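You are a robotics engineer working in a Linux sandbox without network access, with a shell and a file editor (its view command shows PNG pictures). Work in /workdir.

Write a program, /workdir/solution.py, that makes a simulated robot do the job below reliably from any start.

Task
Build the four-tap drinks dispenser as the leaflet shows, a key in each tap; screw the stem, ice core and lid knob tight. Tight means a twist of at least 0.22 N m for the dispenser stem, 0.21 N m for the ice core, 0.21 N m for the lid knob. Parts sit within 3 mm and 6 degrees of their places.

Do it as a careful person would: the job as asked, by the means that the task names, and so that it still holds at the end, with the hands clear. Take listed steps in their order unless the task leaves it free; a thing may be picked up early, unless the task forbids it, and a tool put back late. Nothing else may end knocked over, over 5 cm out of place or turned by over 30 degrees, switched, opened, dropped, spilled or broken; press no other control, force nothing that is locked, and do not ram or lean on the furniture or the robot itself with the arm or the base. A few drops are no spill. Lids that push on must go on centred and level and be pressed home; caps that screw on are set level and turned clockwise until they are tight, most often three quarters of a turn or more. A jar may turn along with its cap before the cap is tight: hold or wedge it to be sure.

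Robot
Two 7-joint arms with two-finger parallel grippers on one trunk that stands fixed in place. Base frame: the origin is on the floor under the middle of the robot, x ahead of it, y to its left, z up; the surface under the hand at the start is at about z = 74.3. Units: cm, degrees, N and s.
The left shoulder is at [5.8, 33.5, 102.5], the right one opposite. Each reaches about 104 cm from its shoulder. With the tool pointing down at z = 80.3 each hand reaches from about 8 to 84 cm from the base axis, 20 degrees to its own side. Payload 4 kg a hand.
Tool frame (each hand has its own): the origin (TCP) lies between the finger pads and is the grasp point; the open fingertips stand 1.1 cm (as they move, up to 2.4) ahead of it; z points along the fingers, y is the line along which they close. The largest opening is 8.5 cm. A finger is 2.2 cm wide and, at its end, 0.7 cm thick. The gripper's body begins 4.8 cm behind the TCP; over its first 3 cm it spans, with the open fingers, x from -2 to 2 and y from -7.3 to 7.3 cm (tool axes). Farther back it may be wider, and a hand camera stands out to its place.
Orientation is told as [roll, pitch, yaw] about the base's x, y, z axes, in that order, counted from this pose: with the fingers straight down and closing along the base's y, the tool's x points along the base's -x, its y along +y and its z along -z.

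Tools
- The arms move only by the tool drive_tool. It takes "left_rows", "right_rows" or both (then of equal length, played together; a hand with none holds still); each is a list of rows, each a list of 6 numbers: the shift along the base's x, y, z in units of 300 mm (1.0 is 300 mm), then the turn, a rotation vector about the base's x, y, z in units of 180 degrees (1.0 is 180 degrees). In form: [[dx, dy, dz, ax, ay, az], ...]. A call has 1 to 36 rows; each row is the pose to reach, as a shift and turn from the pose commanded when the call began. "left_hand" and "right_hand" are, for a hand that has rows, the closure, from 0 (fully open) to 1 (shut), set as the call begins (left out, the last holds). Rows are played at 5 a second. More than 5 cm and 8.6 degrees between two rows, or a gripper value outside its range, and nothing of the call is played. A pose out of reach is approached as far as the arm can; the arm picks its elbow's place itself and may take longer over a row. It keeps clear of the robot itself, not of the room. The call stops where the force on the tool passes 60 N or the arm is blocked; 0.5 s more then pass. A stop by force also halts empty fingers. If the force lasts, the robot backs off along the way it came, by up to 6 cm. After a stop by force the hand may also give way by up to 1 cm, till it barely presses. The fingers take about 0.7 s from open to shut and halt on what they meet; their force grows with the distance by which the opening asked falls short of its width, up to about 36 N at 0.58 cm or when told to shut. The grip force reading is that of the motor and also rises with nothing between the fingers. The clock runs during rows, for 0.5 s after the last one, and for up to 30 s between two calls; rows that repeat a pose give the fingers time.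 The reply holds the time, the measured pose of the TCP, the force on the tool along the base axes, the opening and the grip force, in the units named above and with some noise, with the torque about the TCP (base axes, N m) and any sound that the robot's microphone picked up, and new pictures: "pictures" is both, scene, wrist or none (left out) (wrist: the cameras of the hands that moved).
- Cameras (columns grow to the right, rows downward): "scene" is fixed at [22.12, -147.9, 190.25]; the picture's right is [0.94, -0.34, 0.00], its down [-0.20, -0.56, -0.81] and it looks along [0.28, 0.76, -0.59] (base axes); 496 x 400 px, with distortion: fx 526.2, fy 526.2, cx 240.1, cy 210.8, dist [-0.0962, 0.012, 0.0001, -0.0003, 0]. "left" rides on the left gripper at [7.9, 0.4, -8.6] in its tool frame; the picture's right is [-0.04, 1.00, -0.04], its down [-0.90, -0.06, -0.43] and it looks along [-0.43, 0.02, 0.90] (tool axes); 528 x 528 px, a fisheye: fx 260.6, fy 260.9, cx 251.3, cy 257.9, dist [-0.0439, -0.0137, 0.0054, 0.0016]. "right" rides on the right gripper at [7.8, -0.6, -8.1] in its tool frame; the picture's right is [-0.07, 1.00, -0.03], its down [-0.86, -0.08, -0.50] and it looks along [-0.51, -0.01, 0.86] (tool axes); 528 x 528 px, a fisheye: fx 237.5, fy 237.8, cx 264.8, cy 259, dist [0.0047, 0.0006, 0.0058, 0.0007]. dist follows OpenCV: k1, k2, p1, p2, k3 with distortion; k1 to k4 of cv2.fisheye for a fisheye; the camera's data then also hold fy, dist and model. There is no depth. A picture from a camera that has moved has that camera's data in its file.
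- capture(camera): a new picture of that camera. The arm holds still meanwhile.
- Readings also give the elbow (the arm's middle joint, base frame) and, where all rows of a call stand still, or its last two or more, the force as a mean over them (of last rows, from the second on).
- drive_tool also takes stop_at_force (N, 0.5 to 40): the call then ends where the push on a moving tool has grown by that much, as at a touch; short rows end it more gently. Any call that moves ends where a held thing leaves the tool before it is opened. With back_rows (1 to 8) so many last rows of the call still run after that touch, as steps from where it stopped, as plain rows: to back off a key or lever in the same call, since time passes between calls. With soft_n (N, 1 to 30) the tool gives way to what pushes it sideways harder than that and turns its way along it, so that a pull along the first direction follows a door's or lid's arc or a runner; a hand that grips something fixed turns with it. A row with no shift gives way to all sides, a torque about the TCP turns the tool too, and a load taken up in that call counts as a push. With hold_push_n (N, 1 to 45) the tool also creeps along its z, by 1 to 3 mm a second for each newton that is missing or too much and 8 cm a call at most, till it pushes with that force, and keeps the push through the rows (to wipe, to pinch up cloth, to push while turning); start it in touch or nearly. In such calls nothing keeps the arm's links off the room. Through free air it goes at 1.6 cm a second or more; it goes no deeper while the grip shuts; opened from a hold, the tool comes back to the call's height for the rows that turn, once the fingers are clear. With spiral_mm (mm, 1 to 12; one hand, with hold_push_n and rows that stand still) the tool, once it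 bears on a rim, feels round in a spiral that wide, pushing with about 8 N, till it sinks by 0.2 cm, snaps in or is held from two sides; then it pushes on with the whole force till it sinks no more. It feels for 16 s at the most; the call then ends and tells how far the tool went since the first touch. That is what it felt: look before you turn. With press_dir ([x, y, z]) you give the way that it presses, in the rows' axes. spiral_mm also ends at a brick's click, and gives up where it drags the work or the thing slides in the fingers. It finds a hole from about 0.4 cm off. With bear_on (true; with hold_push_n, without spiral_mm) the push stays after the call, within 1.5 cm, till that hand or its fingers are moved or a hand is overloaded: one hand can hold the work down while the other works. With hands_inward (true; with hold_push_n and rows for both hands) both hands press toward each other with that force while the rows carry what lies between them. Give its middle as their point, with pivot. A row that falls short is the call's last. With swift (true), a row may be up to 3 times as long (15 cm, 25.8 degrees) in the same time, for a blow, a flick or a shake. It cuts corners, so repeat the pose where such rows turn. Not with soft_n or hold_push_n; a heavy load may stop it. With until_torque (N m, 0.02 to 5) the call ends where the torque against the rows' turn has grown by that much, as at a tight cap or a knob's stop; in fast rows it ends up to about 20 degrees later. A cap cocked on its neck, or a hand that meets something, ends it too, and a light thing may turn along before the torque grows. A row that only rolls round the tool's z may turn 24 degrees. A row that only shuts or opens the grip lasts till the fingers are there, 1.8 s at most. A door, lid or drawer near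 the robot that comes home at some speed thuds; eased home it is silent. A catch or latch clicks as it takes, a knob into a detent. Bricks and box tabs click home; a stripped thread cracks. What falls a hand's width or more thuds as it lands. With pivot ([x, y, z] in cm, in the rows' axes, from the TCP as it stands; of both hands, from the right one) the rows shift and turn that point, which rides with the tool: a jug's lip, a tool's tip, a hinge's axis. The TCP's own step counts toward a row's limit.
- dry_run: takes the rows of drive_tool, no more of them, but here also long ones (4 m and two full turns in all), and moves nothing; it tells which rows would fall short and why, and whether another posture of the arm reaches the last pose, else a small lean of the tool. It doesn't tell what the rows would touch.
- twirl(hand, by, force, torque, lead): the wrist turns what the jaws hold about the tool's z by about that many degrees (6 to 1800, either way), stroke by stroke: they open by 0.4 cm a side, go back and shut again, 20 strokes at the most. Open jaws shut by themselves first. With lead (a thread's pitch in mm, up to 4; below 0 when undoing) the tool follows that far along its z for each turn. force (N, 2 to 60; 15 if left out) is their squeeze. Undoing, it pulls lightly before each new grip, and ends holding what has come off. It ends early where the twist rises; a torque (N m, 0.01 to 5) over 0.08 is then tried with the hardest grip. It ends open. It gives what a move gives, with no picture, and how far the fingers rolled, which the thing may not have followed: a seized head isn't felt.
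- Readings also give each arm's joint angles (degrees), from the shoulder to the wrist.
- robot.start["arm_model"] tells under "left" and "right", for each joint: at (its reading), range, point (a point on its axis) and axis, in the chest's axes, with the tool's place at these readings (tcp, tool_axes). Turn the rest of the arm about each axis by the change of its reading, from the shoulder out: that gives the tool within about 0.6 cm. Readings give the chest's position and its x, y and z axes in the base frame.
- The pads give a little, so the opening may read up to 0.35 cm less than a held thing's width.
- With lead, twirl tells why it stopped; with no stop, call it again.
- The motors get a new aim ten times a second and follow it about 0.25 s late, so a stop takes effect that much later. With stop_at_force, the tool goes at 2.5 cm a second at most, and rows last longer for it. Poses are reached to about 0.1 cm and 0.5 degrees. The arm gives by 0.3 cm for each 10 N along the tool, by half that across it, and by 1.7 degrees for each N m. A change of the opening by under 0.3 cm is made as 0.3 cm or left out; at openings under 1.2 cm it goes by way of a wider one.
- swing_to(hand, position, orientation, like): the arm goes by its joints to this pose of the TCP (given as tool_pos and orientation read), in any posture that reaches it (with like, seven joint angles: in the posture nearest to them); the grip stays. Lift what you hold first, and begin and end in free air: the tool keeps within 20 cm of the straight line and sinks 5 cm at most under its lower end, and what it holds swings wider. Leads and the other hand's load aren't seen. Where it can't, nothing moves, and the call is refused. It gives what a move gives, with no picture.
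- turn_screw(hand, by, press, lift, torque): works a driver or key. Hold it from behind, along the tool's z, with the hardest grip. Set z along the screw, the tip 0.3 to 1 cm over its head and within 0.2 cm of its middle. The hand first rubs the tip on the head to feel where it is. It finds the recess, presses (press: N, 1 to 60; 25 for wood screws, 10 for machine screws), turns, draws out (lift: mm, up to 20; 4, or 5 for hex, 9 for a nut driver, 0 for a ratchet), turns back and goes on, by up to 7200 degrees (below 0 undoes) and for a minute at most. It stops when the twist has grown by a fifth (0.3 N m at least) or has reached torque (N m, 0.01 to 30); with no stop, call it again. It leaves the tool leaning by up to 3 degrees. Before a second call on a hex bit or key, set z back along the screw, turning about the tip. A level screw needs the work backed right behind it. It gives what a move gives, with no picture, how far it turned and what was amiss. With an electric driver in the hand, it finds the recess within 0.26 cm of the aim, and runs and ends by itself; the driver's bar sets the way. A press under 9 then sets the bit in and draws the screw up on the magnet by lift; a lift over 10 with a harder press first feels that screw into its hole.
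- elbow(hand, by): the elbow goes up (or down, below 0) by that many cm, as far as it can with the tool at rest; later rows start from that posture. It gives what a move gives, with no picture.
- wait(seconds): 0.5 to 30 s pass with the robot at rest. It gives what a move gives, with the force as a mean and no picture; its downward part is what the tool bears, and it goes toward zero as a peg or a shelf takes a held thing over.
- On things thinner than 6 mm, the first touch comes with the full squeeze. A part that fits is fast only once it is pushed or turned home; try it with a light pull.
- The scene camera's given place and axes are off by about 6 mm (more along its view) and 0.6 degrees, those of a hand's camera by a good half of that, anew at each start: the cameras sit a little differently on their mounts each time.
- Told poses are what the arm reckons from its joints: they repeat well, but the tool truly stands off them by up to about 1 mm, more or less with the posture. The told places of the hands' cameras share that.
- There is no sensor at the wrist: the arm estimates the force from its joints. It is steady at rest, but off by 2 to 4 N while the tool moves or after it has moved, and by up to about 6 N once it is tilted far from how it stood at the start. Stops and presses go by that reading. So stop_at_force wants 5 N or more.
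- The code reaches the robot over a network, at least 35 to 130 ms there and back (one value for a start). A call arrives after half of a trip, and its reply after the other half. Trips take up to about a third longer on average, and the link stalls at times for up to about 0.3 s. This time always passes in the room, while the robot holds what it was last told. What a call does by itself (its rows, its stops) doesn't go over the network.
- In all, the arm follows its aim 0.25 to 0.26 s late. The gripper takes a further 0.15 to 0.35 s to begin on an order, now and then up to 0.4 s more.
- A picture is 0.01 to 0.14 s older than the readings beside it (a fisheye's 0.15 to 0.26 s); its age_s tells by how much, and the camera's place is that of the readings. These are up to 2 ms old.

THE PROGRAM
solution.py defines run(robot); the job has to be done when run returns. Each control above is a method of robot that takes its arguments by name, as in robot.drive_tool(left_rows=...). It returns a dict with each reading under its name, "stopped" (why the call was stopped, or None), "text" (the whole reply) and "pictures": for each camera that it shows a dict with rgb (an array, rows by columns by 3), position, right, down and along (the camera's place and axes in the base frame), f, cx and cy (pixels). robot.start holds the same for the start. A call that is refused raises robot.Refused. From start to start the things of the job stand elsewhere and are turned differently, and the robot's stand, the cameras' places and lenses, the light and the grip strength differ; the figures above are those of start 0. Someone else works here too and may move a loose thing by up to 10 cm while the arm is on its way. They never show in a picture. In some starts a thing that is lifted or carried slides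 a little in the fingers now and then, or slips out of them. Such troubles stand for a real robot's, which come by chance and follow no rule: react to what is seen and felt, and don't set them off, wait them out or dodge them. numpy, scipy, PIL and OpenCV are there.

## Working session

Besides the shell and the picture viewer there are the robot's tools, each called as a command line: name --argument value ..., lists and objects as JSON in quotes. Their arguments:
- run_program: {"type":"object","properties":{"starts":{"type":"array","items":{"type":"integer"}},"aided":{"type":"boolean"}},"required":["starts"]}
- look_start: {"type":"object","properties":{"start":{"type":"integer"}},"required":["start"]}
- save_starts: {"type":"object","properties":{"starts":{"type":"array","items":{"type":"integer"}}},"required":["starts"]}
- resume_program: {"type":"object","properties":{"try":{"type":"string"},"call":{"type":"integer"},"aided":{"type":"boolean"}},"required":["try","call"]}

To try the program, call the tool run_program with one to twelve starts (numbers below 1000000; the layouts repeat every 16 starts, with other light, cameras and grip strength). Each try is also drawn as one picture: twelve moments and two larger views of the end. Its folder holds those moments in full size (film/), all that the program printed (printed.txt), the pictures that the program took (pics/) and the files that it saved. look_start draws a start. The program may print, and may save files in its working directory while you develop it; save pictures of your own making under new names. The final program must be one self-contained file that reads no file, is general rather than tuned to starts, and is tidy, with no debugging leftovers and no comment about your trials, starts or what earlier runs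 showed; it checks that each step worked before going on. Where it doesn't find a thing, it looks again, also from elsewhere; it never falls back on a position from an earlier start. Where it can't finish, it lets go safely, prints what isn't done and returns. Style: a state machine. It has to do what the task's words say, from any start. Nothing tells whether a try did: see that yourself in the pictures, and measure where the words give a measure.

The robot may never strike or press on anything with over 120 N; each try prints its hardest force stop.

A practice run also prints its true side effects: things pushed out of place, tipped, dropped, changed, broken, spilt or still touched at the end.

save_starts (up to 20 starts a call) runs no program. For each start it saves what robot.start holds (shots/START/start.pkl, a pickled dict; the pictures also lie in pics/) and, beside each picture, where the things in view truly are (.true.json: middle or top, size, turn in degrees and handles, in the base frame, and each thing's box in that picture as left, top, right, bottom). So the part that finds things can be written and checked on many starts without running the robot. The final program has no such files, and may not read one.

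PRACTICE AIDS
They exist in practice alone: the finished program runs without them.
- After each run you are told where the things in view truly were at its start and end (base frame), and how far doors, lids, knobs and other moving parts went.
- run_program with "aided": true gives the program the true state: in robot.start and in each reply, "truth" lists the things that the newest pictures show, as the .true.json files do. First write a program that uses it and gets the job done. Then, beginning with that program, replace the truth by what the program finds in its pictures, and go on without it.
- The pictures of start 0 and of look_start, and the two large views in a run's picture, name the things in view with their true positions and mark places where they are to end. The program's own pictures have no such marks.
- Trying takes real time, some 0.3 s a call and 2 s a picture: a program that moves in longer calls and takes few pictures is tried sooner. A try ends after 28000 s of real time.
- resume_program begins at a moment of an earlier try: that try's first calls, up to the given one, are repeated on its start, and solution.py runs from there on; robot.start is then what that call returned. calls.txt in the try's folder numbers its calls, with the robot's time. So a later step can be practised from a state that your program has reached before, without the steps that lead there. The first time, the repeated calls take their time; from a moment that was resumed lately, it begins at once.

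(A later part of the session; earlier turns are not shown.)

View /workdir/runs/023_start15/film.png

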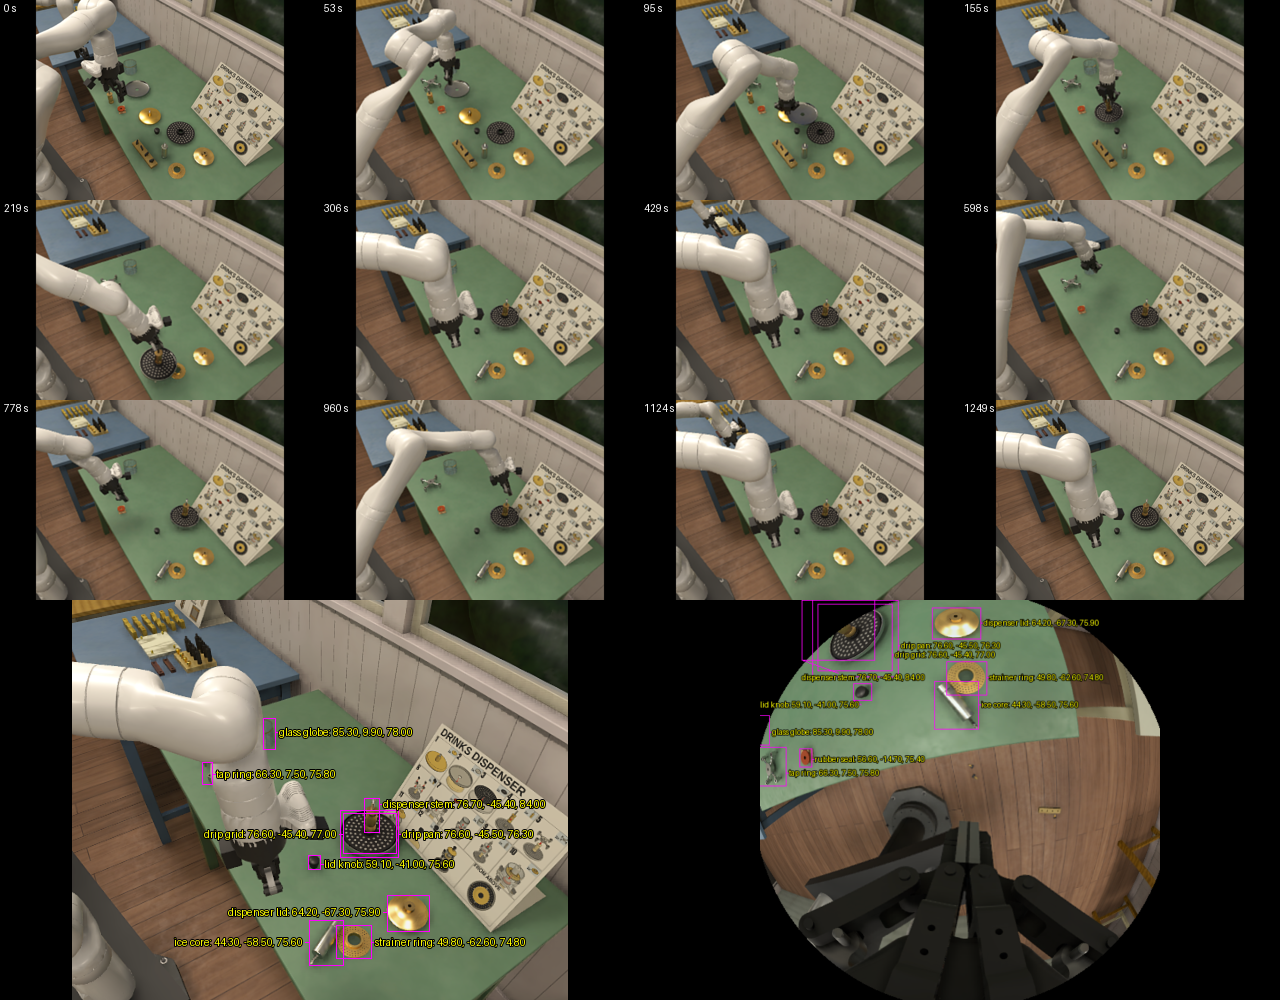

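```bash
cd /workdir/dev; wc -l src/*; cat src/00* 2>/dev/null; cat src/10_geometry.py src/20_camera.py src/30_shapes.py
```

```text
  172 src/10_geometry.py
   92 src/20_camera.py
  172 src/30_shapes.py
  172 src/40_fit.py
  106 src/45_calibrate.py
  236 src/50_find.py
  214 src/60_arms.py
  234 src/70_plan.py
  381 src/80_machine.py
 1779 total
"""Builds the four-tap drinks dispenser in the leaflet's order.

The hand cameras find each part by fitting a model of its shape to the edges
in their pictures. A state machine takes every part through find, grasp, carry,
insert, screw, release and check. Lengths are in cm, angles in degrees, and
poses are 4 x 4 matrices in the base frame unless a name says otherwise.
"""
import math
from collections import Counter
from copy import copy
from dataclasses import dataclass, replace
from enum import Enum, auto
from functools import cached_property, lru_cache, partial
from itertools import combinations, product

import cv2
import numpy as np
from scipy import fft, ndimage
from scipy.spatial import cKDTree
from scipy.spatial.transform import Rotation

UP = np.array([0.0, 0.0, 1.0])
FINGERS_DOWN = np.diag([-1.0, 1.0, -1.0])


class Setback(Exception):
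    """A step did not work and has to be tried anew."""


class Slipped(Setback):
    """The held part has left the fingers."""


# ---------------------------------------------------------------- geometry

def unit(v):
    return v / (np.linalg.norm(v, axis=-1, keepdims=True) + 1e-12)


def wrap(angle, period=360.0):
    return (angle + period / 2) % period - period / 2


def heading(angle):
    return np.array([math.cos(math.radians(angle)), math.sin(math.radians(angle)), 0.0])


def bearing(v):
    return math.degrees(math.atan2(v[1], v[0]))


def turn(vector):
    return Rotation.from_rotvec(vector, degrees=True).as_matrix()


def turn_vector(matrix):
    return Rotation.from_matrix(matrix).as_rotvec(degrees=True)


def frame(position=(0, 0, 0), rotation=None):
    pose = np.eye(4)
    pose[:3, 3] = position
    if rotation is not None:
        pose[:3, :3] = rotation
    return pose


def place(pose, points):
    return np.asarray(points, float) @ pose[:3, :3].T + pose[:3, 3]


def shifted(pose, by):
    return frame(by) @ pose


def turned(pose, vector, about=None):
    """The pose turned by a rotation vector about a point, by default its origin."""
    about = pose[:3, 3] if about is None else about
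    return frame(about, turn(vector)) @ frame(-about) @ pose


def lean(pose):
    """The angle between the pose's z axis and the vertical."""
    return math.degrees(math.acos(np.clip(pose[2, 2], -1, 1)))


def uprighted(pose):
    return turned(pose, unit(np.cross(pose[:3, 2], UP)) * lean(pose))


def apart(a, b):
    """The level distance between two poses."""
    return float(np.linalg.norm(a[:2, 3] - b[:2, 3]))


def pivot_between(a, b):
    """Where the vertical axis stands about which one pose has turned into another."""
    change = b @ np.linalg.inv(a)
    rotation = uprighted(change)[:2, :2]
    return np.linalg.solve(np.eye(2) - rotation, b[:2, 3] - rotation @ a[:2, 3])


def tool_axes(yaw, tilt=0.0):
    """Fingers down, tilted about the closing line so that the camera rises, then yawed."""
    return turn(UP * yaw) @ turn([0, tilt, 0]) @ FINGERS_DOWN


def sample(image, pixels):
    """Interpolated values of an image at an array of (column, row) places."""
    flat = np.asarray(pixels, np.float32).reshape(-1, 2)
    padded = np.resize(flat, (len(flat) // 512 + 1, 512, 2))
    values = cv2.remap(image, padded, None, cv2.INTER_LINEAR)
    return values.reshape(-1, *image.shape[2:])[:len(flat)].reshape(pixels.shape[:-1] + image.shape[2:])


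# ---------------------------------------------------------------- the gripper's shape

FULL_GAP = 8.5
WRIST_BACK = 31.0


def fingertip(gap):
    """How far the fingertips stand ahead of the TCP at this opening."""
    return math.sqrt(5.715 ** 2 - (gap / 2 - 0.52) ** 2) - 3.27


@lru_cache(maxsize=None)
def hand_balls(gap):
    """Balls (x, y, z, radius) in the tool frame that fill the hand and the wrist."""
    half, tip = gap / 2, fingertip(gap)
    finger = [(x, half + 0.37, tip - z, 0.42) for x in (-0.75, 0, 0.75) for z in np.linspace(0.35, 3.5, 6)]
    finger += [(0, half + 0.7, tip - z, 0.7) for z in (1.4, 2.3, 3.2)]
    for (y0, z0), (y1, z1), xs in (((half + 0.8, tip - 4.5), (1.3, -7.7), (-1.25, 0, 1.25)),
                                   ((half + 2.2, tip - 4.8), (6.0, tip - 9.0), (-0.7, 0.7))):
        finger += [(x, y0 + (y1 - y0) * t, z0 + (z1 - z0) * t, 0.8) for x in xs for t in np.linspace(0, 1, 5)]
    finger += [(0, 0.9, -6.8, 2.1), (0, 3.2, -8.3, 2.0), (6.8, 3.0, -15.3, 2.2)]
    body = [(0, 0, -10.0, 3.2), (-4.2, 0, -10.0, 2.4), (6.8, 0, -15.3, 2.2), (8.2, 0, -9.9, 2.3)]
    body += [(0, 0, -z, 4.2) for z in (12.5, 16, 20, 24)] + [(0, 0, -28, 5.0), (0, 0, -WRIST_BACK, 6.0)]
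    return np.array(finger + [(x, -y, z, r) for x, y, z, r in finger] + body)


# ---------------------------------------------------------------- clearances

def room_at(points, pillars):
    """The level distance from points to the nearest of the pillars (x, y, radius, top)."""
    room = np.full(points.shape[:-1], np.inf)
    for x, y, radius, _ in pillars:
        room = np.minimum(room, np.hypot(points[..., 0] - x, points[..., 1] - y) - radius)
    return room


def ball_gaps(poses, balls, pillars):
    """For each pose, ball and nearby pillar: how far beside it, and how far above it, the ball's middle is."""
    middles = (np.einsum("nij,bj->nbi", poses[:, :3, :3], balls[:, :3]) + poses[:, None, :3, 3]).astype(np.float32)
    beside = cKDTree(middles[:, ::3, :2].reshape(-1, 2)).query(pillars[:, :2])[0] - pillars[:, 2]
    x, y, radius, top = pillars[beside <= beside.min() + 18].T.astype(np.float32)
    return np.maximum(np.hypot(middles[..., :1] - x, middles[..., 1:2] - y) - radius, 0), middles[..., 2:] - top


def clearance(poses, balls, pillars):
    """For each pose, the least distance between the balls that ride with it and the pillars."""
    beside, above = ball_gaps(poses, balls, pillars)
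    return (np.hypot(beside, np.maximum(above, 0)).min(2) - balls[:, 3]).min(1)


def lift_needed(poses, balls, pillars, margin):
    """How far each pose has to rise for its balls to clear the pillars by the margin."""
    beside, above = ball_gaps(poses, balls, pillars)
    overlap = (balls[:, 3:] + margin) ** 2 - beside ** 2
    return np.where(overlap > 0, np.sqrt(np.abs(overlap)) - above, -np.inf).max((1, 2))


# ---------------------------------------------------------------- pictures

class View:
    """A hand camera's picture, with the place that it was taken from."""

    def __init__(self, picture, side, tool, gap, mount):
        self.side, self.tool, self.gap = side, tool, round(gap, 1)
        self.rgb = np.asarray(picture["rgb"], np.float32)
        self.told_eye = np.array(picture["position"], float)
        self.told_axes = np.array([picture["right"], picture["down"], picture["along"]], float)
        self.focal = np.array([picture["f"], picture.get("fy", picture["f"])])
        self.centre = np.array([picture["cx"], picture["cy"]])
        self.lens = np.array(picture["dist"], float)
        self.size = np.array(self.rgb.shape[1::-1])
        self.smooth = cv2.GaussianBlur(self.rgb, (0, 0), 0.6)
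        self.grain, self.directions = edge_directions(self.smooth)
        self.mount = mount

    @property
    def eye(self):
        """The camera's place, corrected by the mount: a shift and a turn in its own axes."""
        return self.told_eye + self.mount[:3] @ self.told_axes

    @property
    def axes(self):
        return cv2.Rodrigues(np.radians(self.mount[3:]))[0] @ self.told_axes

    def from_pose(self, tool):
        """The same camera at another tool pose, to tell what it would see from there."""
        view, change = copy(self), tool @ np.linalg.inv(self.tool)
        view.tool, view.told_eye, view.told_axes = tool, place(change, self.told_eye), self.told_axes @ change[:3, :3].T
        return view

    def _stretch(self, angle):
        a2, k = angle * angle, self.lens
        return 1 + a2 * (k[0] + a2 * (k[1] + a2 * (k[2] + a2 * k[3])))

    def project(self, points):
        q = (points - self.eye) @ self.axes.T
        radius = np.hypot(q[..., 0], q[..., 1]) + 1e-9
        angle = np.minimum(np.arctan2(radius, q[..., 2]), 1.4)
        return q[..., :2] * (angle * self._stretch(angle) / radius)[..., None] * self.focal + self.centre

    def rays(self, pixels):
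        m = (pixels - self.centre) / self.focal
        angle = radius = np.linalg.norm(m, axis=-1, keepdims=True) + 1e-9
        for _ in range(8):
            angle = radius / self._stretch(np.minimum(angle, 1.3))
        return np.concatenate([m * np.sin(angle) / radius, np.cos(angle)], -1) @ self.axes

    def sees(self, points, margin=0.08):
        """Which points lie in the picture and are not hidden by the hand."""
        pixels = self.project(points)
        inside = ((pixels > 4) & (pixels < self.size - 5)).all(-1)
        inside &= np.linalg.norm(pixels - self.centre, axis=-1) < 0.48 * self.size[0]
        balls = hand_balls(self.gap)
        balls = balls[(balls[:, 0] < 5) & (balls[:, 2] > -13)]
        centres = place(self.tool, balls[:, :3]) - self.eye
        reach = np.linalg.norm(points - self.eye, axis=-1, keepdims=True)
        along = (points - self.eye) / reach @ centres.T
        hit = ((centres ** 2).sum(1) - along ** 2 < (balls[:, 3] + margin) ** 2) & (along < reach) & (along > 0)
        return inside & ~hit.any(-1)

    @cached_property
    def clear_mask(self):
        """An image that is 1 where the room shows and 0 on the hand and the lens's rim."""
        coarse = np.stack(np.meshgrid(*[np.arange(1.5, n, 4) for n in self.size]), -1)
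        seen = self.sees(self.eye + 40 * self.rays(coarse), margin=0.35)
        return cv2.resize(seen.astype(np.float32), tuple(self.size))


def edge_directions(image, grain=None):
    """The grain of an image and its edge directions, as doubled angles weighted from 0 to 1."""
    gx = cv2.Sobel(image, cv2.CV_32F, 1, 0, scale=0.125)
    gy = cv2.Sobel(image, cv2.CV_32F, 0, 1, scale=0.125)
    xx, xy, yy = (gx * gx).sum(2), (gx * gy).sum(2), (gy * gy).sum(2)
    if grain is None:
        grain = math.sqrt(np.percentile((xx + yy)[image.sum(2) > 150], 35))
    return grain, np.dstack([xx - yy, 2 * xy]) / (xx + yy + (2.0 * grain + 1.5) ** 2)[..., None]


def tints(colours):
    """The logarithms of red over green, of green over blue, and of green."""
    return np.log(colours + 8) @ np.array([[1, 0, 0], [-1, 1, 1], [0, -1, 0]])


def level_grid(low, high, step, z):
    """Points on a level plane, indexed by x and then y."""
    x, y = np.meshgrid(np.arange(low[0], high[0], step), np.arange(low[1], high[1], step), indexing="ij")
    return np.dstack([x, y, np.full_like(x, z)])


# ---------------------------------------------------------------- shapes

class Lathe:
    """A turned solid: a closed profile of (radius, height), and its sharp circles."""

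    def __init__(self, profile, circles=(), at=np.eye(4), outline=True):
        self.profile = np.array(profile + profile[:1], float)
        self.circles, self.at, self.back = circles, at, np.linalg.inv(at)
        self.outline = outline

    def edges(self, eye):
        """Points on the circles and the outline as seen from the eye, with their tangents."""
        eye = place(self.back, eye)
        points, tangents = [], []
        for r, z in self.circles:
            a = np.linspace(0, 2 * np.pi, int(16 + 12 * r), endpoint=False)
            points.append(np.c_[r * np.cos(a), r * np.sin(a), np.full_like(a, z)])
            tangents.append(np.c_[-np.sin(a), np.cos(a), 0 * a])
        for start, end in zip(self.profile, self.profile[1:]):
            dr, dz = unit(end - start)
            if dz < 0.3 or not self.outline:
                continue
            n = math.ceil(np.linalg.norm(end - start) / 0.2)
            r, z = (start + (end - start) * ((np.arange(n) + 0.5) / n)[:, None]).T
            cosine = (dz * r - dr * (z - eye[2])) / (dz * math.hypot(*eye[:2]) + 1e-9)
            r, z, cosine = (v[np.abs(cosine) < 0.8] for v in (r, z, cosine))
            for sign in (-1, 1):
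                a = math.atan2(eye[1], eye[0]) + sign * np.arccos(cosine)
                points.append(np.c_[r * np.cos(a), r * np.sin(a), z])
                tangents.append(np.c_[dr * np.cos(a), dr * np.sin(a), np.full_like(a, dz)])
        return place(self.at, np.vstack(points)), np.vstack(tangents) @ self.at[:3, :3].T

    def hides(self, points, eye):
        """Which points have this solid between them and the eye."""
        p = place(self.back, points)[:, None]
        d = unit(place(self.back, eye) - p)
        start, step = self.profile[:-1], np.diff(self.profile, axis=0)
        a, b = step[:, 1], -step[:, 0]
        level, slope = a * start[:, 0] + b * (start[:, 1] - p[..., 2]), -b * d[..., 2]
        qa = a * a * (d[..., :2] ** 2).sum(-1) - slope ** 2 + 1e-12
        qb = a * a * (p[..., :2] * d[..., :2]).sum(-1) - level * slope
        qc = a * a * (p[..., :2] ** 2).sum(-1) - level ** 2
        hidden = np.zeros(len(points), bool)
        for sign in (-1, 1):
            t = (sign * np.sqrt(np.maximum(qb * qb - qa * qc, 0)) - qb) / qa
            q = p + t[..., None] * d
            rz = np.stack([np.hypot(q[..., 0], q[..., 1]), q[..., 2]], -1) - start
            along = np.clip((rz * step).sum(-1) / ((step ** 2).sum(-1) + 1e-12), 0, 1)
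            hidden |= ((np.linalg.norm(rz - along[..., None] * step, axis=-1) < 1e-3) & (t > 0.03)).any(1)
        return hidden

    def skin(self):
        """Points spread over the surface."""
        points = []
        for start, end in zip(self.profile, self.profile[1:]):
            for r, z in np.linspace(start, end, math.ceil(np.linalg.norm(end - start) / 1.8), endpoint=False):
                a = np.linspace(0, 2 * np.pi, 4 * math.ceil(0.3 + r), endpoint=False)
                points.append(np.c_[r * np.cos(a), r * np.sin(a), np.full_like(a, z)])
        return place(self.at, np.vstack(points))

    def discs(self):
        """Rows of middle, axis and radius for discs that together span the solid."""
        return [np.r_[place(self.at, z * UP), self.at[:3, 2], r] for start, end in zip(self.profile, self.profile[1:])
                for r, z in np.linspace(start, end, 1 + int(abs(end[1] - start[1])), endpoint=False)]


class Box:
    """A box about the z axis, given by its half length, half width, bottom, top and the radius of its edges."""

    def __init__(self, x, y, bottom, top, rounding=0.0):
        self.middle = UP * (bottom + top) / 2
        self.half, self.rounding = np.array([x, y, (top - bottom) / 2]), rounding

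    def edges(self, eye):
        points, tangents = [np.zeros((0, 3))], [np.zeros((0, 3))]
        eye, core, axes = eye - self.middle, self.half - self.rounding, np.eye(3)
        for i, sj, sk in product(range(3), (-1, 1), (-1, 1)):
            j, k = (i + 1) % 3, (i + 2) % 3
            if (sj * eye[j] > self.half[j]) != (sk * eye[k] > self.half[k]):
                along = np.linspace(0.2 - self.half[i], self.half[i] - 0.2, int(9 * math.sqrt(self.half[i])))
                outward = sj * axes[j] + sk * axes[k]
                normal = unit(np.cross(axes[i], eye - outward * core))
                middle = self.middle + outward * core + self.rounding * normal * np.sign(normal @ outward)
                points.append(middle + np.outer(along, axes[i]))
                tangents.append(np.tile(axes[i], (len(along), 1)))
        return np.vstack(points), np.vstack(tangents)

    def hides(self, points, eye):
        d = unit(eye - points) + 1e-9
        ends = np.stack([(self.middle + s * (self.half - self.rounding - 0.02) - points) / d for s in (-1, 1)])
        return ends.max(0).min(1) > np.maximum(ends.min(0).max(1), 0)

    def skin(self):
        return self.middle + np.array(list(product(*[np.linspace(-h, h, 2 + int(h)) for h in self.half])))

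    def discs(self):
        x, y, z = self.half
        return [np.r_[self.middle + [along, 0, height], UP, 1.1 * y]
                for along in np.linspace(0.6 * y - x, x - 0.6 * y, 2 + int(x)) for height in (-z, z)]


class Shape:
    """A part's form at its nominal size: origin under its middle, z along its axis."""

    def __init__(self, tint, *solids, folds=0):
        self.tint, self.solids, self.folds = tint, solids, folds
        self.discs = np.vstack([solid.discs() for solid in solids])
        self.skin = np.vstack([solid.skin() for solid in solids])
        self.radius = float(np.hypot(self.skin[:, 0], self.skin[:, 1]).max())
        self.height = float(self.skin[:, 2].max())
        self.turns = min(15.0, math.degrees(0.5 / self.radius))

    def edges(self, eye):
        points, tangents = (np.vstack(v) for v in zip(*[solid.edges(eye) for solid in self.solids]))
        shown = ~self.hides(points, eye)
        return points[shown], tangents[shown]

    def hides(self, points, eye):
        return np.any([solid.hides(points, eye) for solid in self.solids], axis=0) & (self.tint != GLASS)


# Colours as the logarithms of red over green, of green over blue, and of green.
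BRASS, STEEL, BLACK = (0.14, 0.65, 4.9), (0.0, 0.15, 4.8), (0.03, 0.1, 4.15)
RUBBER, GLASS, WOOD = (0.85, 0.2, 4.4), (-0.12, 0.18, 4.8), (0.17, 0.4, 4.95)

TAP_RADIUS = 6.85
TAPS = [frame(TAP_RADIUS * heading(a), turn(UP * a)) for a in (0, 90, 180, 270)]

SHAPES = {
    "foot": Shape(BRASS, Lathe(
        [(0, 0), (6.5, 0), (6.5, 0.8), (6.0, 1.4), (1.13, 1.55), (1.13, 3.9), (0.95, 4.05), (0.4, 4.05), (0.4, 5.4),
         (0, 5.4)], [(6.5, 0), (6.5, 0.8), (1.13, 1.55), (0.95, 4.05), (0.4, 5.4)])),
    "drip pan": Shape(STEEL, Lathe(
        [(1.22, 0), (8.1, 0), (8.4, 1.5), (8.1, 1.5), (7.8, 0.3), (1.22, 0.3)], [(8.4, 1.5), (8.1, 1.5), (1.22, 0.3)])),
    "drip grid": Shape(BLACK, Lathe(
        [(1.25, 0), (7.6, 0), (7.6, 1.15), (1.8, 1.15), (1.8, 2.3), (1.25, 2.3)],
        [(7.6, 1.15), (1.8, 2.3), (1.25, 2.3)])),
    "stem": Shape(BRASS, Lathe(
        [(0, 0), (1.58, 0), (1.58, 0.6), (1.25, 1.5), (1.5, 3.0), (1.5, 5.2), (1.25, 6.1), (1.68, 6.8), (1.68, 7.35),
         (0.45, 7.35), (0.45, 11.6), (0, 11.6)], [(1.58, 0), (1.68, 7.35), (0.42, 11.6)])),
    "tap ring": Shape(
        STEEL, Lathe([(0.54, 1.8), (2.43, 1.8), (2.43, 3.6), (0.54, 3.6)], [(2.43, 3.6), (0.54, 3.6)]),
        *[Lathe([(0, 0), (0.35, 0), (0.35, 1.3), (0.92, 1.5), (0.92, 3.6), (0.57, 3.6), (0.57, 1.9), (0, 1.9)],
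                [(0.92, 3.6), (0.57, 3.6)], tap, outline=False) for tap in TAPS],
        *[Lathe([(0, 0.9), (0.35, 0.9), (0.35, 4.4), (0, 4.4)], (), tap @ frame(2.7 * UP, turn([0, -90, 0])))
          for tap in TAPS], folds=4),
    "tap": Shape(STEEL, Lathe([(0.57, 1.9), (0.92, 1.9), (0.92, 3.6), (0.57, 3.6)], [(0.92, 3.6), (0.57, 3.6)],
                              outline=False)),
    "key": Shape(BLACK, Box(1.22, 0.35, 2.15, 3.55, 0.22), Lathe(
        [(0, 0), (0.46, 0), (0.46, 1.8), (0.75, 1.8), (0.75, 2.0), (0, 2.0)], [(0.46, 0), (0.75, 1.8)]), folds=2),
    "seal": Shape(RUBBER, Lathe(
        [(0.54, 0), (2.28, 0), (2.28, 0.5), (0.54, 0.5)], [(2.28, 0), (2.28, 0.5), (0.54, 0.5)])),
    "globe": Shape(GLASS, Lathe(
        [(0.54, 0), (4.8, 0), (4.8, 8.1), (4.45, 8.1), (4.45, 0.5), (0.54, 0.5)],
        [(4.8, 7.55), (4.8, 7.15), (4.45, 0.5), (0.54, 0.5)])),
    "ice core": Shape(STEEL, Lathe(
        [(0, 0), (1.47, 0), (1.47, 9.25), (0.36, 9.25), (0.36, 11.9), (0, 11.9)], [(1.5, 0), (1.42, 9.25), (0.3, 11.9)])),
    "strainer": Shape(BRASS, Lathe(
        [(1.63, 0), (4.1, 0), (4.1, 0.2), (2.03, 0.2), (2.03, 1.5), (1.63, 1.5)],
        [(4.1, 0.2), (2.03, 0.2), (2.03, 1.5), (1.63, 1.5)])),
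    "lid": Shape(BRASS, Lathe(
        [(0.45, 0), (4.3, 0), (4.3, 0.6), (5.05, 0.6), (5.05, 0.9), (3.6, 1.8), (1.32, 2.5), (1.32, 3.7), (0.45, 3.7)],
        [(5.05, 0.9), (1.32, 2.5), (1.32, 3.7), (0.45, 3.7)])),
    "knob": Shape(BLACK, Lathe(
        [(0, 0), (1.08, 0), (1.08, 1.4), (1.5, 1.7), (1.5, 2.6), (1.1, 2.95), (0, 3.0)],
        [(1.08, 0), (1.5, 1.7), (1.5, 2.6)])),
    "key block": Shape(WOOD, Box(8.5, 1.9, 0, 1.7), folds=2),
    "seal rest": Shape(WOOD, Lathe([(0, 0), (4.0, 0), (4.0, 1.1), (0, 1.1)])),
}
KEY_SLOTS = [(x, 0, 0.4) for x in (-6.4, -2.13, 2.13, 6.4)]
```

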